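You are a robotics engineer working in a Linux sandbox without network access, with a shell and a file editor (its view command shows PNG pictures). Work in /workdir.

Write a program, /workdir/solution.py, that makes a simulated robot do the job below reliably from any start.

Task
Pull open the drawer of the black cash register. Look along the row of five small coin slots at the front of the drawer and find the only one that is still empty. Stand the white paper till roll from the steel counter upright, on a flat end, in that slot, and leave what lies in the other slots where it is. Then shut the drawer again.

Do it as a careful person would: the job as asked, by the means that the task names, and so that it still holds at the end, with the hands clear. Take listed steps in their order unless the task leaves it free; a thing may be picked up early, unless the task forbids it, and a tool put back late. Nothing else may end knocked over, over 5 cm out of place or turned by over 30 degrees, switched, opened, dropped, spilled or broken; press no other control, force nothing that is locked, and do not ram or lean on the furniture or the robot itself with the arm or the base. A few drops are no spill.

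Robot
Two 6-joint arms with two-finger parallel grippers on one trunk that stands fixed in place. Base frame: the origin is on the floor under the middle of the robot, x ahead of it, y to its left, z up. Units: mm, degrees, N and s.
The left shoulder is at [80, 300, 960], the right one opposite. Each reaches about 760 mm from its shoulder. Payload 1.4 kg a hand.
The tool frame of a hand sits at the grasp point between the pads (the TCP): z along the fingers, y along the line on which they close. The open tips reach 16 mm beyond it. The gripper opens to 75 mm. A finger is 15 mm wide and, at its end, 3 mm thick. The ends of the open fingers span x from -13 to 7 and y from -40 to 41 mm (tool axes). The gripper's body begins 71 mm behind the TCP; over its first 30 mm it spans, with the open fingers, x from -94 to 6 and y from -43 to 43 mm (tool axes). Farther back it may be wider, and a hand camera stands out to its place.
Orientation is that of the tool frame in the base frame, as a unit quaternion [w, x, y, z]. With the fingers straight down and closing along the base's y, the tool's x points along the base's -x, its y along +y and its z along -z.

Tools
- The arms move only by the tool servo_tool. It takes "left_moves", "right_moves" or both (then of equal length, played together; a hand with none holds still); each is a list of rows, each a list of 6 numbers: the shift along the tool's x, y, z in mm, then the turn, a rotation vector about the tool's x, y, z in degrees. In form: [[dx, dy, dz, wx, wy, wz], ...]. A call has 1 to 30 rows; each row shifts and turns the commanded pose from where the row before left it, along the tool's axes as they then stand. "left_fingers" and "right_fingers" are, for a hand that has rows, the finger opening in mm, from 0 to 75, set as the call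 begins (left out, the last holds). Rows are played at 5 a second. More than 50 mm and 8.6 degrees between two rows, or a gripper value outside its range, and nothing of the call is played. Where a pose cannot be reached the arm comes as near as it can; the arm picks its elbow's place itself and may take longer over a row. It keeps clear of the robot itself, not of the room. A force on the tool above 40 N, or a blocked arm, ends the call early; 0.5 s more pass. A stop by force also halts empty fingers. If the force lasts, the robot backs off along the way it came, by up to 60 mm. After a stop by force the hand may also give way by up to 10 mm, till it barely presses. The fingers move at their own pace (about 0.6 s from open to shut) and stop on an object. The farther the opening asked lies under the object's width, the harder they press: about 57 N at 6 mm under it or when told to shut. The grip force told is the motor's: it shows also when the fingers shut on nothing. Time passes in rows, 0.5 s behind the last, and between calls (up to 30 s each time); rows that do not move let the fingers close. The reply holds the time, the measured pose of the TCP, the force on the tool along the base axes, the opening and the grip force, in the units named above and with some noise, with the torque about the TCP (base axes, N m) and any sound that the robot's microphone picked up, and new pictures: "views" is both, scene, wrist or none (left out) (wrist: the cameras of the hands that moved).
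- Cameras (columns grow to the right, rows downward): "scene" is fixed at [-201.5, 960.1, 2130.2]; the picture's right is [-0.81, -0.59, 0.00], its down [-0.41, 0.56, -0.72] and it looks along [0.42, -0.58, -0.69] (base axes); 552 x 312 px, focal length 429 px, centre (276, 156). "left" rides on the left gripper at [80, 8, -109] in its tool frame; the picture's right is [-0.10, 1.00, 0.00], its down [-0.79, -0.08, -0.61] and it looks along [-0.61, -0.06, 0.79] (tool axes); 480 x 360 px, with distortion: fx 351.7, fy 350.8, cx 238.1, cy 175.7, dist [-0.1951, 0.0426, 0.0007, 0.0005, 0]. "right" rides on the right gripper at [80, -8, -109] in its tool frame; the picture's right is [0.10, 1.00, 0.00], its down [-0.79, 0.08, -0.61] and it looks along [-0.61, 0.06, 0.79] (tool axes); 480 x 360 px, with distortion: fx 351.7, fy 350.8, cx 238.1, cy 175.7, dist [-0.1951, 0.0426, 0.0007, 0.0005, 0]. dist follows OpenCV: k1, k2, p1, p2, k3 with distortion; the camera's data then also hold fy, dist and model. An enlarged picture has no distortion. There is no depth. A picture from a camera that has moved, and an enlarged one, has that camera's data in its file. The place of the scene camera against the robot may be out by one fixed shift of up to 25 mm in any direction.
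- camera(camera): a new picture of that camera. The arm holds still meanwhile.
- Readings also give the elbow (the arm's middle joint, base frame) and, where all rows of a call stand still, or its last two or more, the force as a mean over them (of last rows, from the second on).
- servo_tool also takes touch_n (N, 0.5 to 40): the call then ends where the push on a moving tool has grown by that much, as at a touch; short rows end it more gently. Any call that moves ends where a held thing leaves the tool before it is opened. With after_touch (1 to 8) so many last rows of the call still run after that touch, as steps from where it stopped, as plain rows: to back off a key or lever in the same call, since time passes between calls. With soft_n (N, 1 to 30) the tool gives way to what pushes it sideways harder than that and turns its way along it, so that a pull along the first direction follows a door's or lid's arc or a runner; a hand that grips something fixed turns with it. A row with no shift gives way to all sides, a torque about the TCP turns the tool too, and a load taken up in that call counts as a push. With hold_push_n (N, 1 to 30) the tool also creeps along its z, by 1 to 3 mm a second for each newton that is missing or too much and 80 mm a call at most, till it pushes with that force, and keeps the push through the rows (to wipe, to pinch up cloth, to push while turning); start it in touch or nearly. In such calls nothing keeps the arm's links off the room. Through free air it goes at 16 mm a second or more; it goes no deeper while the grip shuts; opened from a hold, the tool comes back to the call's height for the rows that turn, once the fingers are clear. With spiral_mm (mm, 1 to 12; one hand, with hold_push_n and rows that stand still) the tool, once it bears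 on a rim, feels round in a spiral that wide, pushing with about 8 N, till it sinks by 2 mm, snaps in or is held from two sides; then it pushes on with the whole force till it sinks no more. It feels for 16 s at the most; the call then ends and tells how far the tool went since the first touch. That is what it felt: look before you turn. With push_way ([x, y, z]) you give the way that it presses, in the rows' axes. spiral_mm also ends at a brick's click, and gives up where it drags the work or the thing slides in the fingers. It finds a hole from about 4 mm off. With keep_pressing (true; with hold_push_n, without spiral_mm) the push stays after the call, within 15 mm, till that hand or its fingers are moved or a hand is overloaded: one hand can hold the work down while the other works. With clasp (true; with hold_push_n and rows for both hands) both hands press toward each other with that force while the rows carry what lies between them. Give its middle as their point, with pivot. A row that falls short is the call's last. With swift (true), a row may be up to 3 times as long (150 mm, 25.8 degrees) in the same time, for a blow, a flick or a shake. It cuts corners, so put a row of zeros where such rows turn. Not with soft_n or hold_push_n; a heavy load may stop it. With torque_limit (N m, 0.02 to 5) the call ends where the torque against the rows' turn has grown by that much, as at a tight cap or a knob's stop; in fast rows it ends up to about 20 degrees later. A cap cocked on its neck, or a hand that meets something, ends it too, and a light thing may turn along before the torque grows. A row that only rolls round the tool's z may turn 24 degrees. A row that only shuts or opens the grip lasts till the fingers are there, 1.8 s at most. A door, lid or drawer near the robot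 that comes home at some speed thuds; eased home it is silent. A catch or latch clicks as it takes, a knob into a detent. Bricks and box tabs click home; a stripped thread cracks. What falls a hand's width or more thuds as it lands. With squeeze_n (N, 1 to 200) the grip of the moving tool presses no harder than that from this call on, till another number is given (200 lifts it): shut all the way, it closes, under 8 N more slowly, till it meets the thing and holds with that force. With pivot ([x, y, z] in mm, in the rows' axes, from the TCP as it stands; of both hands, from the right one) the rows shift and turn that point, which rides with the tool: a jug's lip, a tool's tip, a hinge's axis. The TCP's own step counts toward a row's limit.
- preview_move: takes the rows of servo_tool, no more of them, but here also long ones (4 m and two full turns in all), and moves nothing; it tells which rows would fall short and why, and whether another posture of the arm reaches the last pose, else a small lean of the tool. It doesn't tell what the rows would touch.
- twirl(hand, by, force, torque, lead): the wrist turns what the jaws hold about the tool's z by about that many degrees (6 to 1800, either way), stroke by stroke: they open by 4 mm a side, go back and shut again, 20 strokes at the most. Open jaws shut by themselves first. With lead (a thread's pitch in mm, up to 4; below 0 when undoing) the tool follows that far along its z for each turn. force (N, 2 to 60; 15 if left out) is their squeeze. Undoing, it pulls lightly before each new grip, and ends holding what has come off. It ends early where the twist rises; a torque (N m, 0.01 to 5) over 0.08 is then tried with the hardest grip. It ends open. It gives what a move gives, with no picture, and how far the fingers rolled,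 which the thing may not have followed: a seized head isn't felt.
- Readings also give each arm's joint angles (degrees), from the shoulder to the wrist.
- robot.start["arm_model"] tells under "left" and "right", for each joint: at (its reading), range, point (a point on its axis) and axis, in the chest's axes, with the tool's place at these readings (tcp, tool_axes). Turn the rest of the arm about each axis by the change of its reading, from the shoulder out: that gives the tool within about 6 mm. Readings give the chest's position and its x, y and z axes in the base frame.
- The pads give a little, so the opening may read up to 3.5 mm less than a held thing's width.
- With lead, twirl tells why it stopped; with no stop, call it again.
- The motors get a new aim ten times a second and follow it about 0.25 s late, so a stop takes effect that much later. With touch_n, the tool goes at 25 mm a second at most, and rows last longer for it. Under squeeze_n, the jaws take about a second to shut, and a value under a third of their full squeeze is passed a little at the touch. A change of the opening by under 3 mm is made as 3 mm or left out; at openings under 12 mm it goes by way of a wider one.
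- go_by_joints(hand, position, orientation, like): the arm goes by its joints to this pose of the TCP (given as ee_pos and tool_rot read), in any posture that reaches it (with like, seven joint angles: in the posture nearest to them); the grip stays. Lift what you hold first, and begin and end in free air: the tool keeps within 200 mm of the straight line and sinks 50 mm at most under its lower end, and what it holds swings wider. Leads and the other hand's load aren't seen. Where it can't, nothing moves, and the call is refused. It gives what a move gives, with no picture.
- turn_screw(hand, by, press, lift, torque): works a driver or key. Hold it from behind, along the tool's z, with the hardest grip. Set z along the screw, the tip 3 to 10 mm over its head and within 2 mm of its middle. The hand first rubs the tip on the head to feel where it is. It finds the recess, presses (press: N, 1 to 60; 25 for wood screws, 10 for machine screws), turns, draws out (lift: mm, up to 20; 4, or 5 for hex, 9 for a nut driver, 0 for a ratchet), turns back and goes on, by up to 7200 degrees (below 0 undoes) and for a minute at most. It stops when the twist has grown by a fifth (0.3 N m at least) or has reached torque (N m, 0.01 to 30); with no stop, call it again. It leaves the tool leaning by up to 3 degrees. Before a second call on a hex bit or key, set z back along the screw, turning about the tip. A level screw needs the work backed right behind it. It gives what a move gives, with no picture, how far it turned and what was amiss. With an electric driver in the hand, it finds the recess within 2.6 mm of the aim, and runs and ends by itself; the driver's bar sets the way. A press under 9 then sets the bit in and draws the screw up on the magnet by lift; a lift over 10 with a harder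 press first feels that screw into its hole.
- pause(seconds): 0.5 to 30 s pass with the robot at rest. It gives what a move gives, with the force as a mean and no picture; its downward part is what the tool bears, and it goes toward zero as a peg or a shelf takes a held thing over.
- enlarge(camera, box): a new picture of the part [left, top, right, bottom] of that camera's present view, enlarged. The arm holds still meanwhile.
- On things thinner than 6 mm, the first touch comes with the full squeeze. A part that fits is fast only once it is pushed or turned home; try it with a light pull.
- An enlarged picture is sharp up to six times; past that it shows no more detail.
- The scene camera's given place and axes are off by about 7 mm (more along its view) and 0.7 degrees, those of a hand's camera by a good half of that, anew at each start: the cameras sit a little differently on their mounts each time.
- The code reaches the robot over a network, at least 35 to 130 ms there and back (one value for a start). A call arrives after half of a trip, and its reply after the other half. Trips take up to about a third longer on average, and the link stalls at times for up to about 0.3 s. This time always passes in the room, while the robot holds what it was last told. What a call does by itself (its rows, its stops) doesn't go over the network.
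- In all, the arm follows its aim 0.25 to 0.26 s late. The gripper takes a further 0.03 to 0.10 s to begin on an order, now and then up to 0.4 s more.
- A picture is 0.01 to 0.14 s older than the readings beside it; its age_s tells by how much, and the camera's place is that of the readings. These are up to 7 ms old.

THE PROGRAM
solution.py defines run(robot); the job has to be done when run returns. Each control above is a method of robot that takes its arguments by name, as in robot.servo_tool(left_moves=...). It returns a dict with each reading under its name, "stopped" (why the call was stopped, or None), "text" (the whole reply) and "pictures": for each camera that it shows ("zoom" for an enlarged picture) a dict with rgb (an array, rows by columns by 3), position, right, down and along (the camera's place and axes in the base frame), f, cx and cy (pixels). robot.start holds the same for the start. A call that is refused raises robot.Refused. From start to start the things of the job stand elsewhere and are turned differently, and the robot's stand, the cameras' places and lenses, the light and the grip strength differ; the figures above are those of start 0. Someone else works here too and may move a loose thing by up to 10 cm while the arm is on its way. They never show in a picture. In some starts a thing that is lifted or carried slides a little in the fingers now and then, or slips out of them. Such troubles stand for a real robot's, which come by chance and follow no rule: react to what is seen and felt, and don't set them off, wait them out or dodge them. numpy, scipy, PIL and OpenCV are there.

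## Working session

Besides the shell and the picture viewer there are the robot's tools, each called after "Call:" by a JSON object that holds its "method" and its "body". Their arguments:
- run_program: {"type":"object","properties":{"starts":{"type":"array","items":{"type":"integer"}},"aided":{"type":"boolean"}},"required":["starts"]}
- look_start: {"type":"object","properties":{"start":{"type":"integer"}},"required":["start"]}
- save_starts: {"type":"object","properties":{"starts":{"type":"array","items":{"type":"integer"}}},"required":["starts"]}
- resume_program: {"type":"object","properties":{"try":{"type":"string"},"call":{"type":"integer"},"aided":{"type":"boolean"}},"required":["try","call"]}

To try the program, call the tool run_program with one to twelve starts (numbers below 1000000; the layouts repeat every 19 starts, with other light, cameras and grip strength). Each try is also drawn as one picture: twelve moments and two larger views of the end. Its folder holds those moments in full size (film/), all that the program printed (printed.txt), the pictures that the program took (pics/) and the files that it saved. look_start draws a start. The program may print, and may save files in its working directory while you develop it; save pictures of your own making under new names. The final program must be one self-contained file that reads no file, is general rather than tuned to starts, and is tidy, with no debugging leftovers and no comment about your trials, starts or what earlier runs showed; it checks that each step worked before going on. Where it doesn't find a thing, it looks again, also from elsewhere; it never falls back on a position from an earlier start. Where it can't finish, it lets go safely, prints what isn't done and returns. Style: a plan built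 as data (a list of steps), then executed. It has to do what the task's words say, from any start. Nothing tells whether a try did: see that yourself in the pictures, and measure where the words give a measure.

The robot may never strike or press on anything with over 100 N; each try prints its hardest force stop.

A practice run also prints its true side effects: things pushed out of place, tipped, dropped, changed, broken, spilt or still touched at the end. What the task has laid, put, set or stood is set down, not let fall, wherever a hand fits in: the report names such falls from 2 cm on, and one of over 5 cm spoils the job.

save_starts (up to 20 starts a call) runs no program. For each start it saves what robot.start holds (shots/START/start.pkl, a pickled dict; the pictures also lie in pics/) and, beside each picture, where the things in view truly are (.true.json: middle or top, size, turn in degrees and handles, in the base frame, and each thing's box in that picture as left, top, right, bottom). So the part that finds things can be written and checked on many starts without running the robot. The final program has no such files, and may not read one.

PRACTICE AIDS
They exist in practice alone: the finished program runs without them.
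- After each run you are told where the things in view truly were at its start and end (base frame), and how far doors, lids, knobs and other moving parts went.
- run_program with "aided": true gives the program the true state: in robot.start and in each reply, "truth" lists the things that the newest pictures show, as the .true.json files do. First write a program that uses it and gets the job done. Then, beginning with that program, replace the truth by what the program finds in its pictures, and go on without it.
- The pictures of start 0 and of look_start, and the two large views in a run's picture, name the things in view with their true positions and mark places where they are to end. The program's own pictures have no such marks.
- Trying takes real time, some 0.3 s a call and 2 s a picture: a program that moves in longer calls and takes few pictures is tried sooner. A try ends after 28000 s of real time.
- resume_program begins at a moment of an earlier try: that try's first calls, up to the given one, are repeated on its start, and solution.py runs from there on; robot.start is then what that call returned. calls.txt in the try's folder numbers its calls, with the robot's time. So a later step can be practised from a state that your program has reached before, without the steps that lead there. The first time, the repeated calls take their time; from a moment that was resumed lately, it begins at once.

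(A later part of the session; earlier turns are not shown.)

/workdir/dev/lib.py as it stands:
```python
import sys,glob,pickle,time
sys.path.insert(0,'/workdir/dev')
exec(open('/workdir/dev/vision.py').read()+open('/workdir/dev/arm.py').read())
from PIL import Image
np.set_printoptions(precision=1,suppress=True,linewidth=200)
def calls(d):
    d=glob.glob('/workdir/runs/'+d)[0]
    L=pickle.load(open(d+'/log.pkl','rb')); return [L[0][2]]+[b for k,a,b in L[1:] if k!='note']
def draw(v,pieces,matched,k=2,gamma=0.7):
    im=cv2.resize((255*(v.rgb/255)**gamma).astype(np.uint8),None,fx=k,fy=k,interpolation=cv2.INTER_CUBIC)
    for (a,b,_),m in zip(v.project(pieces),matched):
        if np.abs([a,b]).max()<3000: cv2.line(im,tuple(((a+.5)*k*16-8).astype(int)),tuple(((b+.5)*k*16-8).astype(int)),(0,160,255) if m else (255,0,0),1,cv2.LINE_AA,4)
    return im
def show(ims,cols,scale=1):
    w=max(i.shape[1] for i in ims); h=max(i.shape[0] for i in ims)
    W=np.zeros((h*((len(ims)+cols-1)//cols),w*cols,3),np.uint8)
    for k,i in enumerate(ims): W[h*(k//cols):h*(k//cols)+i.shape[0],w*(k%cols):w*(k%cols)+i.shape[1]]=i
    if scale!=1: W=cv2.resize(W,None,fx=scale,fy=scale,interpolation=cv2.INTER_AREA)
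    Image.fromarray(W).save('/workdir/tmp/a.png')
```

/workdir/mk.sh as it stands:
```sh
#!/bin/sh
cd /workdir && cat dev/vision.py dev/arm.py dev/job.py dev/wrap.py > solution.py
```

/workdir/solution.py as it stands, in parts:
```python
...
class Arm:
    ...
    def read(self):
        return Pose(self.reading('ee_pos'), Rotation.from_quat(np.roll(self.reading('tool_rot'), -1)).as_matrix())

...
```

```bash
cd /workdir && cat dev/vision.py
```

```text
from collections import namedtuple

import cv2
import numpy as np
from scipy.optimize import least_squares
from scipy.spatial.transform import Rotation

# ---------------------------------------------------------------- geometry

UP = np.array([0.0, 0.0, 1.0])


def rot(vector):
    """Rotation matrices of rotation vectors in degrees."""
    return Rotation.from_rotvec(np.array(vector, float), degrees=True).as_matrix()


def rotvec(matrix):
    return Rotation.from_matrix(matrix).as_rotvec(degrees=True)


def norm(v):
    return np.linalg.norm(v, axis=-1)


def unit(v):
    return v / np.maximum(norm(v), 1e-9)[..., None]


def grid(*axes):
    return np.stack(np.meshgrid(*axes, indexing='ij'), -1).reshape(-1, len(axes)).astype(float)


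def search(score, best, spread, first=3000, rounds=7):
    """Maximise a batch score by random search in a shrinking neighbourhood."""
    rng = np.random.default_rng(0)
    best, spread = np.array(best, float), np.array(spread, float)
    for count in [first] + [300] * rounds:
        trials = np.vstack([best, best + spread * rng.uniform(-1, 1, (count, len(best)))])
        scores = score(trials)
        best, spread = trials[scores.argmax()], spread * (0.3 if count == first else 0.65)
    return best, scores.max()


# ---------------------------------------------------------------- the things

COUNTER = 900.0
ROLL_RADIUS, ROLL_HALF, CORE_RADIUS = 25.0, 25.0, 6.3

KEY_AXES = rot([0, -17.6, 0])
KEY_SPOTS = grid(24 * np.arange(4), [25, 1, -23, -71, -95, -119])
KEYS = np.array([120.5, 0, 155.3]) + np.c_[KEY_SPOTS, np.zeros(24)] @ KEY_AXES.T
KEY_HALF, KEY_HEIGHT = 9.5, 2.9
GREEN_KEY, RED_KEY = 5, 23
WHITE_KEYS = [k for k in range(24) if k not in (GREEN_KEY, RED_KEY)]

SLOT_X, SLOT_FLOOR, DIVIDER_TOP = 86.0, 23.0, 58.7
SLOT_Y = 62.4 * np.array([2, 1, 0, -1, -2])
DIVIDERS = np.array([[[52, y, DIVIDER_TOP], [124, y, DIVIDER_TOP]] for y in SLOT_Y[1:] + 31.2]
                    + [[[132.4, y - 36, 65.5], [132.4, y + 36, 65.5]] for y in (-111, -37, 37, 111)]
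                    + [[[x, y, 64], [x + 60, y, 64]] for x in (140, 200) for y in (-78, 0, 78)])

DRAWER_HALF = 156.0
# Walls that a hand has to clear, as x from and to, y from and to, and top: handle, front, back of the slots,
# housing, sides and dividers.
WALLS = np.array([[0, 26, -87, 87, 70], [24, 42, -164, 164, 80], [130, 135, -158, 158, 65.5], [300, 700, -172, 172, 180]]
                 + [[42, 300, y - 5, y + 5, 65] for y in (-DRAWER_HALF, DRAWER_HALF)]
                 + [[42, 132, y - 2, y + 2, DIVIDER_TOP] for y in SLOT_Y[1:] + 31.2])


# ---------------------------------------------------------------- pictures

def sample(image, uv):
    """Bilinear samples of an image at the pixels uv[..., 2]."""
    flat = np.asarray(uv, np.float32).reshape(-1, 1, 2)
    parts = [cv2.remap(image, flat[i:i + 30000], None, cv2.INTER_LINEAR, borderMode=cv2.BORDER_REPLICATE)
             for i in range(0, len(flat), 30000)]
    return np.concatenate(parts).reshape(uv.shape[:-1] + image.shape[2:])


def blur(image, sigma):
    return cv2.GaussianBlur(image, (0, 0), sigma)


class View:
    """A picture with its camera: place p and axes R (right, down, along)."""

    def __init__(self, picture):
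        self.rgb = np.asarray(picture['rgb'], np.float32)
        self.white = self.rgb.min(2)
        self.light = np.log(blur(self.white, 1.0) + 25)
        self.size = np.array(self.rgb.shape[1::-1])
        self.p = np.array(picture['position'], float)
        self.R = Rotation.from_matrix(np.c_[picture['right'], picture['down'], picture['along']]).as_matrix()
        self.f = np.array([picture['f'], picture.get('fy', picture['f'])])
        self.c = np.array([picture['cx'], picture['cy']])
        self.dist = np.array(picture.get('dist', np.zeros(5)), float)

    def project(self, points):
        local = (points - self.p) @ self.R
        x = local[..., :2] / np.maximum(local[..., 2:], 1.0)
        k1, k2, p1, p2, k3 = self.dist
        r2 = (x * x).sum(-1, keepdims=True)
        x = x * (1 + r2 * (k1 + r2 * (k2 + r2 * k3)) + 2 * (x @ [p2, p1])[..., None]) + r2 * [p2, p1]
        return x * self.f + self.c

    def ray(self, uv):
        x = ((np.array(uv, float) - self.c) / self.f).reshape(1, 1, 2)
        return unit(self.R @ np.append(cv2.undistortPoints(x, np.eye(3), self.dist), 1))

    def inside(self, uv, margin=2):
        return ((uv >= margin) & (uv <= self.size - 1 - margin)).all(-1)

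    def scale(self, point):
        """Pixels to a millimetre at that point."""
        return self.f[0] / norm(point - self.p)


def blobs(mask, least):
    """Centres and areas of a mask's patches, the largest first."""
    _, _, stats, centres = cv2.connectedComponentsWithStats(mask.astype(np.uint8))
    found = [(c, a) for c, a in zip(centres[1:], stats[1:, cv2.CC_STAT_AREA]) if a >= least]
    return sorted(found, key=lambda blob: -blob[1])


def snap(view, pieces, ridge, reach):
    """Find short model lines in the picture.

    A piece is two end points and a point on its brighter side. Returns where each was found (pixel), its normal
    and its contrast. A ridge is a thin bright line, else it is a step. The reach is in mm."""
    a, b, bright = np.moveaxis(view.project(pieces), 1, 0)
    middle, normal = (a + b) / 2, unit((b - a)[:, ::-1] * [1, -1])
    normal *= np.where(((bright - middle) * normal).sum(1) < 0, -1, 1)[:, None]
    scale = view.scale(pieces[:, :2].mean((0, 1)))
    gap = int(4 * np.clip(2.5 * scale, 2.5, 6))
    span = int(4 * max(reach * scale, 1.5))
    offsets = np.arange(-span - gap, span + gap + 1) / 4
    along = a[:, None] + (b - a)[:, None] * np.linspace(0, 1, 15)[:, None]
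    profile = sample(view.white, along[:, :, None] + normal[:, None, None] * offsets[:, None]).mean(1)
    profile = cv2.GaussianBlur(profile, (13, 1), 2.5)

    def shifted(by):
        return profile[:, gap + by:gap + by + 2 * span + 1]

    contrast = np.where(ridge[:, None], shifted(0) - (shifted(-gap) + shifted(gap)) / 2, shifted(3) - shifted(-3))
    near = offsets[gap:-gap]
    peak = (contrast * (1 - 0.3 * (near / near[-1]) ** 2)).argmax(1)
    rows = np.arange(len(peak))
    peak = np.array([max(range(max(k - 2, 0), min(k + 3, len(near))), key=c.__getitem__) for k, c in zip(peak, contrast)])
    found = middle + normal * near[peak, None]
    valid = view.inside(a) & view.inside(b) & view.inside(found, 3) & (peak > 0) & (peak < 2 * span)
    return found, normal, contrast[rows, peak] * valid


def fit(view, model, ridge, sigma, reaches):
    """Fit the parameters of model(x) -> pieces to the picture. Returns them and which pieces were matched."""
    x = np.zeros(len(sigma))
    for reach in reaches:
        found, normal, contrast = snap(view, model(x), ridge, reach)
        full = np.where(ridge, 4.0, max(0.5 * np.percentile(contrast[~ridge], 80), 6.0) if (~ridge).any() else 1)
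        weight = np.clip(1.5 * contrast / full - 0.5, 0, 1)
        noise = max(0.4, 0.15 * reach * view.scale(model(x)[0, 0]))

        def misses(x):
            return ((view.project(model(x)[:, :2]).mean(1) - found) * normal).sum(1)

        for _ in range(3):
            trust = weight / np.sqrt(1 + (misses(x) / (2.5 * noise)) ** 2 * (_ > 0 or reach != reaches[0]))
            x = least_squares(lambda x: np.r_[trust * misses(x) / noise, x / sigma], x, max_nfev=6).x
    return x, (weight > 0.3) & (np.abs(misses(x)) < 3 * noise)


# ---------------------------------------------------------------- seeing the register

class Pose:
    def __init__(self, p, R):
        self.p, self.R = np.array(p, float), np.array(R, float)

    def __call__(self, points):
        """Local points in the outer frame."""
        return self.p + np.asarray(points, float) @ self.R.T

    def local(self, points):
        return (points - self.p) @ self.R


def spot_keypad(view):
    """The register's rough pose as this camera sees it, from the green or red key among the white ones, or None."""
    r, g, b = np.moveaxis(blur(view.rgb, 0.7), 2, 0)
    green, red = (g - np.maximum(r, b)) / (g + 20), (r - 1.3 * np.maximum(g, b)) / (r + 20)
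    around = np.r_[grid([-21, 93], KEY_SPOTS[:6, 1]), grid(24 * np.arange(4), [46, -44, -50, -140])]
    dark = KEYS[0] + np.c_[around - KEY_SPOTS[0], np.full(len(around), -KEY_HEIGHT)] @ KEY_AXES.T
    points = np.r_[KEYS[WHITE_KEYS], dark, KEYS[[GREEN_KEY, RED_KEY]]]
    best, best_score = None, 0.55
    for key, mask in ((GREEN_KEY, green > 0.2), (RED_KEY, red > 0.25)):
        for centre, area in blobs(mask, 6)[:25]:
            ray = view.ray(centre)
            distance = (COUNTER + KEYS[key, 2] - view.p[2]) / min(ray[2], -0.05)
            width = 21 * view.f[0] / max(distance, 1)
            if not (100 < distance < 2500 and 0.1 < area / width ** 2 < 2.5):
                continue
            white = blur(cv2.dilate(view.white, np.ones((1 + 2 * int(width / 12),) * 2)), 0.15 * width)

            def pose(x):
                return view.p + ray * distance * np.exp(x[:, :1]), rot(x[:, 1:] * [1, 1, 0]) @ rot(x[:, 1:] * UP)

            def score(x):
                p, R = pose(x)
                uv = view.project(p[:, None] + (points - KEYS[key]) @ R.transpose(0, 2, 1))
                value, seen = sample(white, uv), view.inside(uv)
                level = np.percentile(value[:, :22], 70, axis=1)[:, None] + 10
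                lit = np.clip(value / level, 0.3, 1) - 0.65
                colours = np.clip(sample(green, uv[:, -2]), 0, 0.2) + np.clip(sample(red, uv[:, -1]), 0, 0.2)
                keys, rest = ((lit * seen)[:, part].sum(1) / np.maximum(seen[:, part].sum(1), 16)
                              for part in (slice(22), slice(22, -2)))
                return 1.25 * (keys - rest) + 0.4 * colours

            x, value = search(score, np.zeros(4), [0.35, 9, 9, 45], rounds=4)
            if value > best_score:
                p, R = (part[0] for part in pose(x[None]))
                best, best_score = Pose(p - R @ KEYS[key], R), value
    return best


def key_edges(eye):
    """The outlines of the keys as they show from the eye (register frame), but for gaps that the keys hide."""
    pieces = []
    for centre in KEYS:
        for out, along in ((0, 1), (1, 0)):
            for sign in (-1, 1):
                outward, step = sign * KEY_AXES[:, out], 0.75 * KEY_HALF * KEY_AXES[:, along]
                middle = centre + KEY_HALF * outward
                slope = (eye - middle) @ outward / ((eye - middle) @ KEY_AXES[:, 2])
                if abs(slope) < 1.2 or norm(KEYS - centre - 24 * outward).min() > 2:
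                    middle = middle - KEY_HEIGHT * KEY_AXES[:, 2] * (slope > 0)
                    pieces.append([middle - step, middle + step, centre])
    return np.array(pieces)


def fit_register(view, rough, opening=None, reaches=(7, 5, 4, 3, 3, 2, 2)):
    """Refine the register's pose on the keys, and on the dividers if the drawer is open.

    Returns the pose, the opening and the shares of key edges and of dividers that were matched."""
    keys = key_edges(rough.local(view.p))
    lines = DIVIDERS[:0 if opening is None else None, [0, 1, 0]]
    ridge = np.arange(len(keys) + len(lines)) >= len(keys)
    pivot = KEYS.mean(0)

    def pose(x):
        R = rot(x[3:6]) @ rough.R
        return Pose(rough(pivot) + x[:3] - R @ pivot, R)

    def model(x):
        return pose(x)(np.r_[keys, lines - [(opening or 0) + x[6], 0, 0]])

    x, matched = fit(view, model, ridge, np.array([20, 20, 20, 5, 5, 5, 5.0]), reaches)
    return pose(x), (opening or 0) + x[6], matched[~ridge].mean(), matched[ridge].sum() / len(DIVIDERS)


# ---------------------------------------------------------------- seeing the roll

# A roll as seen: with the shares of its outline and of its core's rim that were matched, and its contrast.
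Roll = namedtuple('Roll', 'centre axis outline core contrast')


def roll_outline(eye, centre, axis):
    """Pieces of the outline of rolls (centres and axes in rows), and of the core's rim on the end that shows."""
    centre, axis = centre[:, None], axis[:, None]
    height = ((eye - centre) * axis).sum(-1, keepdims=True)
    across = eye - centre - height * axis
    front, side = unit(across), np.cross(axis, unit(across))
    limb = np.arccos(np.clip(ROLL_RADIUS / norm(across)[..., None], 0, 1))

    def point(angle, level, radius):
        return centre + level * axis + radius * (np.cos(angle) * front + np.sin(angle) * side)

    def arc(first, last, count, level, radius, bright):
        angles = [first + (last - first) * (np.arange(count) + t)[:, None] / count for t in (0.2, 0.8, 0.5)]
        bulge = radius / np.cos(0.25 * (last - first) / count)
        return np.stack([point(angles[0], level, bulge), point(angles[1], level, bulge), bright(angles[2])], 2)

    def middle(angle):
        return centre + 0 * angle

    pieces = []
    for end in (1, -1):
        shows = end * height > ROLL_HALF
        pieces.append(arc(np.where(shows, limb, -limb), np.where(shows, 2 * np.pi - limb, limb), 10,
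                          end * ROLL_HALF, ROLL_RADIUS, middle))
        levels = np.linspace(-22, 22, 7)[:, None]
        pieces.append(np.stack([point(end * limb, levels[:-1], ROLL_RADIUS), point(end * limb, levels[1:], ROLL_RADIUS),
                                middle(levels[1:])], 2))
    level = np.sign(height) * ROLL_HALF
    pieces.append(arc(0 * limb, 2 * np.pi, 8, level, CORE_RADIUS, lambda angle: point(angle, level, 15)))
    return np.concatenate(pieces, 1)


def roll_score(view, centres, axes):
    """How much brighter than their surroundings rolls at these places would be."""
    a, b, bright = np.moveaxis(view.project(roll_outline(view.p, centres, axes)), 2, 0)
    middle = (a + b) / 2
    step = unit(bright - middle) * 3.5 * view.scale(centres)[:, None, None]
    contrast = np.clip(sample(view.light, middle + step) - sample(view.light, middle - step), -0.3, 0.7)
    return (contrast * view.inside(middle)).mean(1)


def fit_roll(view, centre, axis, above=-np.inf):
    """Refine a roll's centre and axis on the part of its outline that is above that height."""
    def place(x):
        return (centre + x[:3])[None], (rot(x[3:]) @ axis)[None]

    shown = np.flatnonzero(roll_outline(view.p, *place(np.zeros(6)))[0, :, 0, 2] > above)
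    x, matched = fit(view, lambda x: roll_outline(view.p, *place(x))[0, shown], np.zeros(len(shown), bool),
                     np.array([25, 25, 25, 8, 8, 8.0]), (5, 3, 2, 1.5))
    return Roll(place(x)[0][0], place(x)[1][0], matched[shown < 32].mean(), matched[shown >= 32].sum() / 8,
                roll_score(view, *place(x))[0])


def track_roll(view, centre, axis, reach, tilt=5):
    """The roll within that reach and tilt of where it is expected."""
    x, _ = search(lambda x: roll_score(view, centre + x[:, :3], rot(x[:, 3:]) @ axis), np.zeros(6), [reach] * 3 + [tilt] * 3)
    return fit_roll(view, centre + x[:3], rot(x[3:]) @ axis)


def spot_roll(view, level):
    """The most roll-like thing in the picture, standing or lying, whose centre is near that height, or None."""
    seeds = []
    for size in 5 * 1.5 ** np.arange(7):
        response = blur(view.white, 0.5 * size) - blur(view.white, 1.5 * size)
        peaks = (response == cv2.dilate(response, np.ones((2 * int(size) + 1,) * 2))) & (response > 15)
        for v, u in zip(*np.nonzero(peaks)):
            ray = view.ray((u, v))
            distance = (level - view.p[2]) / min(ray[2], -0.02)
            if distance > 0 and 0.5 < size / (ROLL_RADIUS * view.f[0] / distance) < 2:
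                seeds.append((response[v, u], ray, ROLL_RADIUS * view.f[0] / size))
    found = []
    for _, ray, distance in sorted(seeds, key=lambda seed: -seed[0])[:6]:
        for lying in (False, True):
            def place(x):
                centres = view.p + (ray * distance + x[:, :2] @ view.R.T[:2]) * np.exp(x[:, 2:3])
                return centres, rot(x[:, 3:]) @ ([1.0, 0, 0] if lying else UP)

            x, score = search(lambda x: roll_score(view, *place(x)), np.zeros(6), [16, 16, 0.4, 6, 6, 90 * lying], first=1500)
            if score > 0.15:
                found.append(fit_roll(view, *(part[0] for part in place(x[None]))))
    found = [roll for roll in found if abs(roll.centre[2] - level) < 60 and roll.outline > 0.65]
    return max(found, key=lambda roll: roll.outline + 0.3 * roll.core + roll.contrast, default=None)


# ---------------------------------------------------------------- seeing the fingers and the slots

FINGER_EDGES = np.array([[[6.6, 40.05, 11], [6.6, 43.64, -10]], [[6.6, 46.55, -18], [6.6, 58.18, -46]],
                         [[-14.7, 37.5, 8], [-39.2, 37.5, -30]]])


def camera_offset(view, tool):
    """How far the hand's camera sits from its given place (tool axes), from the outlines of the open fingers."""
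    edges = tool(np.r_[FINGER_EDGES, FINGER_EDGES * [1, -1, 1]])
    points = edges[:, :1] + (edges[:, 1:] - edges[:, :1]) * np.linspace(0, 1, 14)[:, None]
    light = blur(np.log(view.rgb + 12), 1.0)
    slope = np.stack([cv2.Sobel(light, -1, 1, 0), cv2.Sobel(light, -1, 0, 1)], -1) / 8
    strengths = [np.float32(np.sqrt(norm(slope @ [v, -u])) - np.sqrt(norm(slope @ [u, v])))
                 for u, v in unit(np.diff(view.project(edges), axis=1)[:, 0])]

    def score(offsets):
        uv = view.project(points - (offsets @ tool.R.T)[:, None, None])
        return np.mean([sample(strength, uv[:, k]).mean(1) for k, strength in enumerate(strengths)], 0)

    return search(score, np.zeros(3), [13, 13, 13], first=12000)[0]


def slot_contents(view, drawer):
    """For each coin slot, how much its most striking patch differs in colour from the drawer's black."""
    spots = grid(np.arange(-48, 44, 2), np.arange(-27, 28, 2), [0]).reshape(46, 28, 3)
    colours = np.array([sample(blur(view.rgb, 1.0), view.project(drawer(spots + [SLOT_X, y, SLOT_FLOOR + 7])))
                        for y in SLOT_Y])
    difference = colours - np.median(colours.reshape(-1, 3), 0)
    striking = np.maximum(difference.max(-1), 0) + np.ptp(difference, axis=-1)
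    return np.array([cv2.erode(slot, np.ones((6, 5)), borderValue=0).max() for slot in striking])
```

```bash
cd /workdir && ./mk.sh && python3 -c "import ast;ast.parse(open('solution.py').read())" && cat dev/sum.py
```

```text
exec(open('/workdir/dev/lib.py').read())
for d in sorted(glob.glob('/workdir/runs/'+sys.argv[1])):
    L=pickle.load(open(d+'/log.pkl','rb')); o=[]; n=0; last=None
    for k,a,b in L:
        if k=='note':
            if a=='touch': o.append(f"T{b['p'][0]:.0f},{b['p'][2]:.0f}")
            if a=='grip': o.append(f"G{b['w']:.0f},{b['p'][2]:.0f}")
            if a=='contents': c=np.sort(b['c']); o.append(f"C{c[0]:.0f}/{c[1]:.0f}")
            if a=='grasp': o.append(f"p{b['pitch']:.0f},h{b.get('head',0):.0f},z{b['rel'][2]:.0f}")
            if a=='observed' and 'd' in b: o.append("o(%.0f,%.0f,%.0f|%.0f)"%(*b['d'],np.hypot(*b['a'][:2])))
            if a=='observed' and 'd' not in b: o.append("F(%.0f,%.0f,%.0f|%.2f,%.2f)"%(*b['c'],*b['m'][:2]))
            if a=='lean' and b['lean']: o.append('L%.0f'%b['lean'])
            if a=='aside': o.append('ASIDE')
            if a=='down' and b['up']<20: o.append('D%.0f>%.0f,f%.0f'%(b['up'],b['h'][2],b['f'][2]))
            if a=='release' and truth: o.append('R%.0f,%d'%(truth['centre'][2]-948,truth['tilt']))
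            if a=='shut': o.append(f"S{b['f']}{'c' if b['click'] else '-'}{b['p'][0]:.0f}")
            if a=='trouble': o.append(f"\n   !![{n}] {b['step']}: {b['why']}\n  ")
        elif k!='start':
            n+=1; truth=next((t for t in b.get('truth') or [] if 'roll' in t['name']),None)
            if b.get('stopped') and 'left the tool' not in b['stopped'] and 'as much as was asked' not in b['stopped']: o.append(f"\n   stop[{n}] {b['stopped'][:90]}\n  ")
            for l in b.get('text','').split('\n'):
                if 'heard' in l and 'click' not in l: o.append(f'[{n}]{l[:40]}')
    print(d[18:],' '.join(o))
```

Call:
{"method": "run_program", "body": {"starts": [0,1,2,3,4,5,6,7,8,9,10,11], "aided": true}}

```text
start 0: the program ran to its end; ended at 141 s after 63 calls; force stops 0; side effects: none; picture: runs/033_start0/film.png
truly, at the start (base frame, mm): cash register cash drawer middle [875.0, -50.0, 936.0], slid to 0.0 (shut 0.0, open 300.0); till roll middle [551.0, 361.0, 925.0], turned 143.0 degrees
truly, at the end (base frame, mm): cash register cash drawer middle [875.0, -50.0, 936.0], slid to -0.0 (shut 0.0, open 300.0); till roll middle [794.0, 14.0, 948.0], turned 111.0 degrees; cash register cash key middle [827.0, -169.0, 1054.0], slid to -0.0 (shut 0.0, open 2.0); beer token middle [775.0, -50.0, 926.0], turned 0.0 degrees; cash register five key middle [873.0, -49.0, 1068.0], slid to -0.0 (shut 0.0, open 2.0); beer token middle [775.0, 75.0, 926.0], turned 0.0 degrees; cash register void key middle [896.0, -169.0, 1076.0], slid to -0.0 (shut 0.0, open 2.0)
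truly, parts that move: cash register cash drawer slides from 0 (shut) to 300 (open) mm: 0 at the start, 0 to 300 on the way, -0 at the end; cash register cash key slides from 0 (shut) to 2 (open) mm: -0 at the start, -0 to -0 on the way, -0 at the end; cash register one key slides from 0 (shut) to 2 (open) mm: -0 at the start, -0 to -0 on the way, -0 at the end; cash register five key slides from 0 (shut) to 2 (open) mm: -0 at the start, -0 to -0 on the way, -0 at the end; cash register void key slides from 0 (shut) to 2 (open) mm: -0 at the start, -0 to -0 on the way, -0 at the end
The roll stands in the empty slot and the drawer is shut.

start 1: the program ran to its end; ended at 390 s after 203 calls; force stops 0; side effects: none; picture: runs/033_start1/film.png
truly, at the start (base frame, mm): cash register cash drawer middle [825.0, -100.0, 936.0], slid to -0.0 (shut 0.0, open 300.0); till roll middle [611.0, 147.0, 925.0], turned -56.0 degrees; cash register cash key middle [777.0, -219.0, 1054.0], slid to -0.0 (shut 0.0, open 2.0)
truly, at the end (base frame, mm): cash register cash drawer middle [533.0, -100.0, 936.0], slid to 292.2 (shut 0.0, open 300.0); till roll middle [464.0, 222.0, 925.0], turned -18.0 degrees; second cash register coin slot top [450.0, -38.0, 923.0], turned -90.0 degrees; beer token middle [473.0, 25.0, 926.0], turned 0.0 degrees; beer token middle [473.0, -225.0, 926.0], turned 0.0 degrees; beer token middle [473.0, -162.0, 926.0], turned 0.0 degrees; beer token middle [473.0, -100.0, 926.0], turned 0.0 degrees; cash register cash key middle [777.0, -219.0, 1054.0], slid to -0.0 (shut 0.0, open 2.0)
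truly, parts that move: cash register cash drawer slides from 0 (shut) to 300 (open) mm: -0 at the start, -0 to 292.2 on the way, 292.2 at the end; cash register cash key slides from 0 (shut) to 2 (open) mm: -0 at the start, -0 to -0 on the way, -0 at the end; cash register void key slides from 0 (shut) to 2 (open) mm: -0 at the start, -0 to -0 on the way, -0 at the end; cash register one key slides from 0 (shut) to 2 (open) mm: -0 at the start, -0 to -0 on the way, -0 at the end; cash register five key slides from 0 (shut) to 2 (open) mm: -0 at the start, -0 to -0 on the way, -0 at the end
stand the roll in the slot: the roll in the hand is not to be seen
stand the roll in the slot: the roll in the hand is not to be seen
stand the roll in the slot: the roll in the hand is not to be seen
stand the roll in the slot: the roll in the hand is not to be seen
stand the roll in the slot: the roll in the hand is not to be seen
Not done: stand the roll in the slot; see that the roll stands; shut the drawer

start 2: the program ran to its end; ended at 151 s after 66 calls; force stops 0; side effects: none; picture: runs/033_start2/film.png
truly, at the start (base frame, mm): cash register cash drawer middle [875.0, -100.0, 936.0], slid to 0.0 (shut 0.0, open 300.0); till roll middle [518.0, 290.0, 925.0], turned 67.0 degrees
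truly, at the end (base frame, mm): cash register cash drawer middle [875.0, -100.0, 936.0], slid to -0.0 (shut 0.0, open 300.0); till roll middle [798.0, -38.0, 948.0], turned 43.0 degrees; beer token middle [769.0, -100.0, 926.0], turned 0.0 degrees; cash register one key middle [850.0, -75.0, 1061.0], slid to -0.0 (shut 0.0, open 2.0); cash register cash key middle [827.0, -219.0, 1054.0], slid to -0.0 (shut 0.0, open 2.0); cash register five key middle [873.0, -99.0, 1068.0], slid to -0.0 (shut 0.0, open 2.0); beer token middle [769.0, 25.0, 926.0], turned 0.0 degrees; cash register void key middle [896.0, -219.0, 1076.0], slid to -0.0 (shut 0.0, open 2.0)
truly, parts that move: cash register cash drawer slides from 0 (shut) to 300 (open) mm: 0 at the start, 0 to 300 on the way, -0 at the end; cash register cash key slides from 0 (shut) to 2 (open) mm: -0 at the start, -0 to -0 on the way, -0 at the end; cash register one key slides from 0 (shut) to 2 (open) mm: -0 at the start, -0 to -0 on the way, -0 at the end; cash register five key slides from 0 (shut) to 2 (open) mm: -0 at the start, -0 to -0 on the way, -0 at the end; cash register void key slides from 0 (shut) to 2 (open) mm: -0 at the start, -0 to -0 on the way, -0 at the end
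The roll stands in the empty slot and the drawer is shut.

start 3: the program ran to its end; ended at 139 s after 62 calls; force stops 0; side effects: none; picture: runs/033_start3/film.png
truly, at the start (base frame, mm): cash register cash drawer middle [875.0, -150.0, 936.0], slid to 0.0 (shut 0.0, open 300.0); till roll middle [666.0, 126.0, 925.0], turned -39.0 degrees
truly, at the end (base frame, mm): cash register cash drawer middle [875.0, -150.0, 936.0], slid to -0.0 (shut 0.0, open 300.0); till roll middle [796.0, -90.0, 948.0], turned -47.0 degrees; cash register one key middle [850.0, -125.0, 1061.0], slid to -0.0 (shut 0.0, open 2.0); beer token middle [805.0, -150.0, 926.0], turned 0.0 degrees; cash register five key middle [873.0, -149.0, 1068.0], slid to -0.0 (shut 0.0, open 2.0); beer token middle [805.0, -25.0, 926.0], turned 0.0 degrees; cash register cash key middle [827.0, -269.0, 1054.0], slid to -0.0 (shut 0.0, open 2.0); cash register void key middle [896.0, -269.0, 1076.0], slid to -0.0 (shut 0.0, open 2.0)
truly, parts that move: cash register cash drawer slides from 0 (shut) to 300 (open) mm: 0 at the start, 0 to 290.1 on the way, -0 at the end; cash register cash key slides from 0 (shut) to 2 (open) mm: -0 at the start, -0 to -0 on the way, -0 at the end; cash register one key slides from 0 (shut) to 2 (open) mm: -0 at the start, -0 to -0 on the way, -0 at the end; cash register five key slides from 0 (shut) to 2 (open) mm: -0 at the start, -0 to -0 on the way, -0 at the end; cash register void key slides from 0 (shut) to 2 (open) mm: -0 at the start, -0 to -0 on the way, -0 at the end
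The roll stands in the empty slot and the drawer is shut.

start 4: the program ran to its end; ended at 293 s after 143 calls; force stops 0; side effects: none; picture: runs/033_start4/film.png
truly, at the start (base frame, mm): cash register cash drawer middle [925.0, -50.0, 936.0], slid to 0.0 (shut 0.0, open 300.0); till roll middle [642.0, 190.0, 925.0], turned -19.0 degrees
truly, at the end (base frame, mm): cash register cash drawer middle [925.0, -50.0, 936.0], slid to 0.0 (shut 0.0, open 300.0); till roll middle [841.0, 10.0, 948.0], turned -46.0 degrees; cash register cash key middle [877.0, -169.0, 1054.0], slid to -0.0 (shut 0.0, open 2.0); cash register one key middle [900.0, -25.0, 1061.0], slid to -0.0 (shut 0.0, open 2.0); cash register five key middle [923.0, -49.0, 1068.0], slid to -0.0 (shut 0.0, open 2.0); beer token middle [864.0, -50.0, 926.0], turned 0.0 degrees; cash register void key middle [946.0, -169.0, 1076.0], slid to -0.0 (shut 0.0, open 2.0); beer token middle [864.0, 75.0, 926.0], turned 0.0 degrees
truly, parts that move: cash register cash drawer slides from 0 (shut) to 300 (open) mm: 0 at the start, 0 to 287.5 on the way, 0 at the end; cash register cash key slides from 0 (shut) to 2 (open) mm: -0 at the start, -0 to -0 on the way, -0 at the end; cash register one key slides from 0 (shut) to 2 (open) mm: -0 at the start, -0 to -0 on the way, -0 at the end; cash register five key slides from 0 (shut) to 2 (open) mm: -0 at the start, -0 to -0 on the way, -0 at the end; cash register void key slides from 0 (shut) to 2 (open) mm: -0 at the start, -0 to -0 on the way, -0 at the end
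stand the roll in the slot: the roll in the hand is not to be seen
stand the roll in the slot: the roll in the hand is not to be seen
The roll stands in the empty slot and the drawer is shut.

start 5: the program ran to its end; ended at 143 s after 66 calls; force stops 0; side effects: none; picture: runs/033_start5/film.png
truly, at the start (base frame, mm): cash register cash drawer middle [825.0, -100.0, 936.0], slid to 0.0 (shut 0.0, open 300.0); till roll middle [526.0, 261.0, 925.0], turned 49.0 degrees
truly, at the end (base frame, mm): cash register cash drawer middle [825.0, -100.0, 936.0], slid to -0.0 (shut 0.0, open 300.0); till roll middle [745.0, -35.0, 948.0], turned 30.0 degrees; cash register one key middle [800.0, -75.0, 1061.0], slid to -0.0 (shut 0.0, open 2.0); cash register cash key middle [777.0, -219.0, 1054.0], slid to -0.0 (shut 0.0, open 2.0); cash register five key middle [823.0, -99.0, 1068.0], slid to -0.0 (shut 0.0, open 2.0); beer token middle [761.0, -100.0, 926.0], turned 0.0 degrees; beer token middle [761.0, 25.0, 926.0], turned 0.0 degrees; cash register void key middle [846.0, -219.0, 1076.0], slid to -0.0 (shut 0.0, open 2.0)
truly, parts that move: cash register cash drawer slides from 0 (shut) to 300 (open) mm: 0 at the start, 0 to 300 on the way, -0 at the end; cash register cash key slides from 0 (shut) to 2 (open) mm: -0 at the start, -0 to -0 on the way, -0 at the end; cash register void key slides from 0 (shut) to 2 (open) mm: -0 at the start, -0 to -0 on the way, -0 at the end; cash register one key slides from 0 (shut) to 2 (open) mm: -0 at the start, -0 to -0 on the way, -0 at the end; cash register five key slides from 0 (shut) to 2 (open) mm: -0 at the start, -0 to -0 on the way, -0 at the end
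The roll stands in the empty slot and the drawer is shut.

start 6: the program ran to its end; ended at 135 s after 60 calls; force stops 0; side effects: none; picture: runs/033_start6/film.png
truly, at the start (base frame, mm): cash register cash drawer middle [875.0, -100.0, 936.0], slid to 0.0 (shut 0.0, open 300.0); till roll middle [601.0, 195.0, 925.0], turned -35.0 degrees
truly, at the end (base frame, mm): cash register cash drawer middle [875.0, -100.0, 936.0], slid to -0.0 (shut 0.0, open 300.0); till roll middle [795.0, -37.0, 948.0], turned -47.0 degrees; cash register one key middle [850.0, -75.0, 1061.0], slid to -0.0 (shut 0.0, open 2.0); cash register cash key middle [827.0, -219.0, 1054.0], slid to -0.0 (shut 0.0, open 2.0); cash register five key middle [873.0, -99.0, 1068.0], slid to -0.0 (shut 0.0, open 2.0); beer token middle [816.0, -100.0, 926.0], turned 0.0 degrees; beer token middle [816.0, 25.0, 926.0], turned 0.0 degrees; cash register void key middle [896.0, -219.0, 1076.0], slid to -0.0 (shut 0.0, open 2.0)
truly, parts that move: cash register cash drawer slides from 0 (shut) to 300 (open) mm: 0 at the start, 0 to 300 on the way, -0 at the end; cash register cash key slides from 0 (shut) to 2 (open) mm: -0 at the start, -0 to -0 on the way, -0 at the end; cash register one key slides from 0 (shut) to 2 (open) mm: -0 at the start, -0 to -0 on the way, -0 at the end; cash register five key slides from 0 (shut) to 2 (open) mm: -0 at the start, -0 to -0 on the way, -0 at the end; cash register void key slides from 0 (shut) to 2 (open) mm: -0 at the start, -0 to -0 on the way, -0 at the end
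The roll stands in the empty slot and the drawer is shut.

start 7: the program ran to its end; ended at 426 s after 217 calls; force stops 0; side effects: none; picture: runs/033_start7/film.png
truly, at the start (base frame, mm): cash register cash drawer middle [875.0, -100.0, 936.0], slid to 0.0 (shut 0.0, open 300.0); till roll middle [622.0, 305.0, 925.0], turned 34.0 degrees
truly, at the end (base frame, mm): cash register cash drawer middle [585.0, -100.0, 936.0], slid to 290.3 (shut 0.0, open 300.0); till roll middle [518.0, 230.0, 925.0], turned 63.0 degrees; second cash register coin slot top [502.0, -38.0, 923.0], turned -90.0 degrees; beer token middle [520.0, 25.0, 926.0], turned 0.0 degrees; beer token middle [520.0, -225.0, 926.0], turned 0.0 degrees; beer token middle [520.0, -162.0, 926.0], turned 0.0 degrees; beer token middle [520.0, -100.0, 926.0], turned 0.0 degrees; cash register cash key middle [827.0, -219.0, 1054.0], slid to -0.0 (shut 0.0, open 2.0)
truly, parts that move: cash register cash drawer slides from 0 (shut) to 300 (open) mm: 0 at the start, 0 to 291.8 on the way, 290.3 at the end; cash register cash key slides from 0 (shut) to 2 (open) mm: -0 at the start, -0 to -0 on the way, -0 at the end; cash register one key slides from 0 (shut) to 2 (open) mm: -0 at the start, -0 to -0 on the way, -0 at the end; cash register five key slides from 0 (shut) to 2 (open) mm: -0 at the start, -0 to -0 on the way, -0 at the end; cash register void key slides from 0 (shut) to 2 (open) mm: -0 at the start, -0 to -0 on the way, -0 at the end
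stand the roll in the slot: the roll in the hand is not to be seen
stand the roll in the slot: the roll in the hand is not to be seen
bring the roll over the slot: the roll slipped out of the fingers
stand the roll in the slot: the roll in the hand is not to be seen
pick up the roll: the roll slipped out of the fingers
stand the roll in the slot: the roll in the hand is not to be seen
stand the roll in the slot: the roll in the hand is not to be seen
Not done: stand the roll in the slot; see that the roll stands; shut the drawer

start 8: the program ran to its end; ended at 421 s after 176 calls; force stops 0; side effects: till roll tipped; till roll on the floor; till roll was dropped, not set down; picture: runs/033_start8/film.png
truly, at the start (base frame, mm): cash register cash drawer middle [875.0, -150.0, 936.0], slid to 0.0 (shut 0.0, open 300.0); till roll middle [572.0, 174.0, 925.0], turned -144.0 degrees
truly, at the end (base frame, mm): cash register cash drawer middle [585.0, -150.0, 936.0], slid to 290.3 (shut 0.0, open 300.0); till roll middle [133.0, 252.0, 23.0], turned -9.0 degrees; second cash register coin slot top [502.0, -88.0, 923.0], turned -90.0 degrees; beer token middle [489.0, -275.0, 926.0], turned 0.0 degrees; beer token middle [489.0, -212.0, 926.0], turned 0.0 degrees; beer token middle [489.0, -150.0, 926.0], turned 0.0 degrees; beer token middle [489.0, -25.0, 926.0], turned 0.0 degrees; cash register cash key middle [827.0, -269.0, 1054.0], slid to -0.0 (shut 0.0, open 2.0); growler middle [870.0, 710.0, 1006.0], turned -90.0 degrees
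truly, parts that move: cash register cash drawer slides from 0 (shut) to 300 (open) mm: 0 at the start, 0 to 290.3 on the way, 290.3 at the end; cash register cash key slides from 0 (shut) to 2 (open) mm: -0 at the start, -0 to -0 on the way, -0 at the end; cash register one key slides from 0 (shut) to 2 (open) mm: -0 at the start, -0 to -0 on the way, -0 at the end; cash register five key slides from 0 (shut) to 2 (open) mm: -0 at the start, -0 to -0 on the way, -0 at the end; cash register void key slides from 0 (shut) to 2 (open) mm: -0 at the start, -0 to -0 on the way, -0 at the end
stand the roll in the slot: the roll in the hand is not to be seen
stand the roll in the slot: the roll in the hand is not to be seen
stand the roll in the slot: the roll in the hand is not to be seen
pick up the roll: the roll slipped out of the fingers
pick up the roll: a move was cut short: stopped in row 7 (left hand): the arm was blocked (hand on something outside); the commanded pose is now the measured one
pick up the roll: a move was cut short: stopped in row 7 (left hand): the arm was blocked (hand on something outside); the commanded pose is now the measured one
find the roll: the roll is not where it was
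find the roll: the roll is not where it was
pick up the roll: a move was cut short: stopped in row 5 (left hand): the arm was blocked (hand on something outside); the commanded pose is now the measured one
find the roll: a move was cut short: out of reach
Not done: find the roll; pick up the roll; bring the roll over the slot; stand the roll in the slot; see that the roll stands; shut the drawer

start 9: the program ran to its end; ended at 135 s after 65 calls; force stops 0; side effects: none; picture: runs/033_start9/film.png
truly, at the start (base frame, mm): cash register cash drawer middle [875.0, -100.0, 936.0], slid to 0.0 (shut 0.0, open 300.0); till roll middle [616.0, 215.0, 925.0], turned 44.0 degrees
truly, at the end (base frame, mm): cash register cash drawer middle [875.0, -100.0, 936.0], slid to 0.0 (shut 0.0, open 300.0); till roll middle [794.0, -37.0, 948.0], turned 29.0 degrees; beer token middle [775.0, -100.0, 926.0], turned 0.0 degrees; cash register one key middle [850.0, -75.0, 1061.0], slid to -0.0 (shut 0.0, open 2.0); cash register cash key middle [827.0, -219.0, 1054.0], slid to -0.0 (shut 0.0, open 2.0); cash register five key middle [873.0, -99.0, 1068.0], slid to -0.0 (shut 0.0, open 2.0); beer token middle [775.0, 25.0, 926.0], turned 0.0 degrees; cash register void key middle [896.0, -219.0, 1076.0], slid to -0.0 (shut 0.0, open 2.0)
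truly, parts that move: cash register cash drawer slides from 0 (shut) to 300 (open) mm: 0 at the start, 0 to 295.6 on the way, 0 at the end; cash register cash key slides from 0 (shut) to 2 (open) mm: -0 at the start, -0 to -0 on the way, -0 at the end; cash register one key slides from 0 (shut) to 2 (open) mm: -0 at the start, -0 to -0 on the way, -0 at the end; cash register five key slides from 0 (shut) to 2 (open) mm: -0 at the start, -0 to -0 on the way, -0 at the end; cash register void key slides from 0 (shut) to 2 (open) mm: -0 at the start, -0 to -0 on the way, -0 at the end
The roll stands in the empty slot and the drawer is shut.

start 10: the program ran to its end; ended at 141 s after 63 calls; force stops 0; side effects: none; picture: runs/033_start10/film.png
truly, at the start (base frame, mm): cash register cash drawer middle [825.0, -50.0, 936.0], slid to 0.0 (shut 0.0, open 300.0); till roll middle [556.0, 355.0, 925.0], turned 123.0 degrees
truly, at the end (base frame, mm): cash register cash drawer middle [825.0, -50.0, 936.0], slid to -0.0 (shut 0.0, open 300.0); till roll middle [747.0, 13.0, 948.0], turned 88.0 degrees; cash register cash key middle [777.0, -169.0, 1054.0], slid to -0.0 (shut 0.0, open 2.0); beer token middle [720.0, -50.0, 926.0], turned 0.0 degrees; cash register five key middle [823.0, -49.0, 1068.0], slid to -0.0 (shut 0.0, open 2.0); beer token middle [720.0, 75.0, 926.0], turned 0.0 degrees; cash register void key middle [846.0, -169.0, 1076.0], slid to -0.0 (shut 0.0, open 2.0)
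truly, parts that move: cash register cash drawer slides from 0 (shut) to 300 (open) mm: 0 at the start, 0 to 300 on the way, -0 at the end; cash register cash key slides from 0 (shut) to 2 (open) mm: -0 at the start, -0 to -0 on the way, -0 at the end; cash register void key slides from 0 (shut) to 2 (open) mm: -0 at the start, -0 to -0 on the way, -0 at the end; cash register one key slides from 0 (shut) to 2 (open) mm: -0 at the start, -0 to -0 on the way, -0 at the end; cash register five key slides from 0 (shut) to 2 (open) mm: -0 at the start, -0 to -0 on the way, -0 at the end
The roll stands in the empty slot and the drawer is shut.

start 11: the program ran to its end; ended at 307 s after 146 calls; force stops 0; side effects: none; picture: runs/033_start11/film.png
truly, at the start (base frame, mm): cash register cash drawer middle [875.0, -100.0, 936.0], slid to 0.0 (shut 0.0, open 300.0); till roll middle [554.0, 225.0, 925.0], turned -84.0 degrees
truly, at the end (base frame, mm): cash register cash drawer middle [875.0, -100.0, 936.0], slid to -0.0 (shut 0.0, open 300.0); till roll middle [796.0, -38.0, 948.0], turned -76.0 degrees; beer token middle [769.0, -100.0, 926.0], turned 0.0 degrees; cash register one key middle [850.0, -75.0, 1061.0], slid to -0.0 (shut 0.0, open 2.0); cash register cash key middle [827.0, -219.0, 1054.0], slid to -0.0 (shut 0.0, open 2.0); cash register five key middle [873.0, -99.0, 1068.0], slid to -0.0 (shut 0.0, open 2.0); beer token middle [769.0, 25.0, 926.0], turned 0.0 degrees; cash register void key middle [896.0, -219.0, 1076.0], slid to -0.0 (shut 0.0, open 2.0)
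truly, parts that move: cash register cash drawer slides from 0 (shut) to 300 (open) mm: 0 at the start, 0 to 300 on the way, -0 at the end; cash register cash key slides from 0 (shut) to 2 (open) mm: -0 at the start, -0 to -0 on the way, -0 at the end; cash register one key slides from 0 (shut) to 2 (open) mm: -0 at the start, -0 to -0 on the way, -0 at the end; cash register five key slides from 0 (shut) to 2 (open) mm: -0 at the start, -0 to -0 on the way, -0 at the end; cash register void key slides from 0 (shut) to 2 (open) mm: -0 at the start, -0 to -0 on the way, -0 at the end
stand the roll in the slot: the roll in the hand is not to be seen
stand the roll in the slot: the roll in the hand is not to be seen
stand the roll in the slot: the roll in the hand is not to be seen
The roll stands in the empty slot and the drawer is shut.
```

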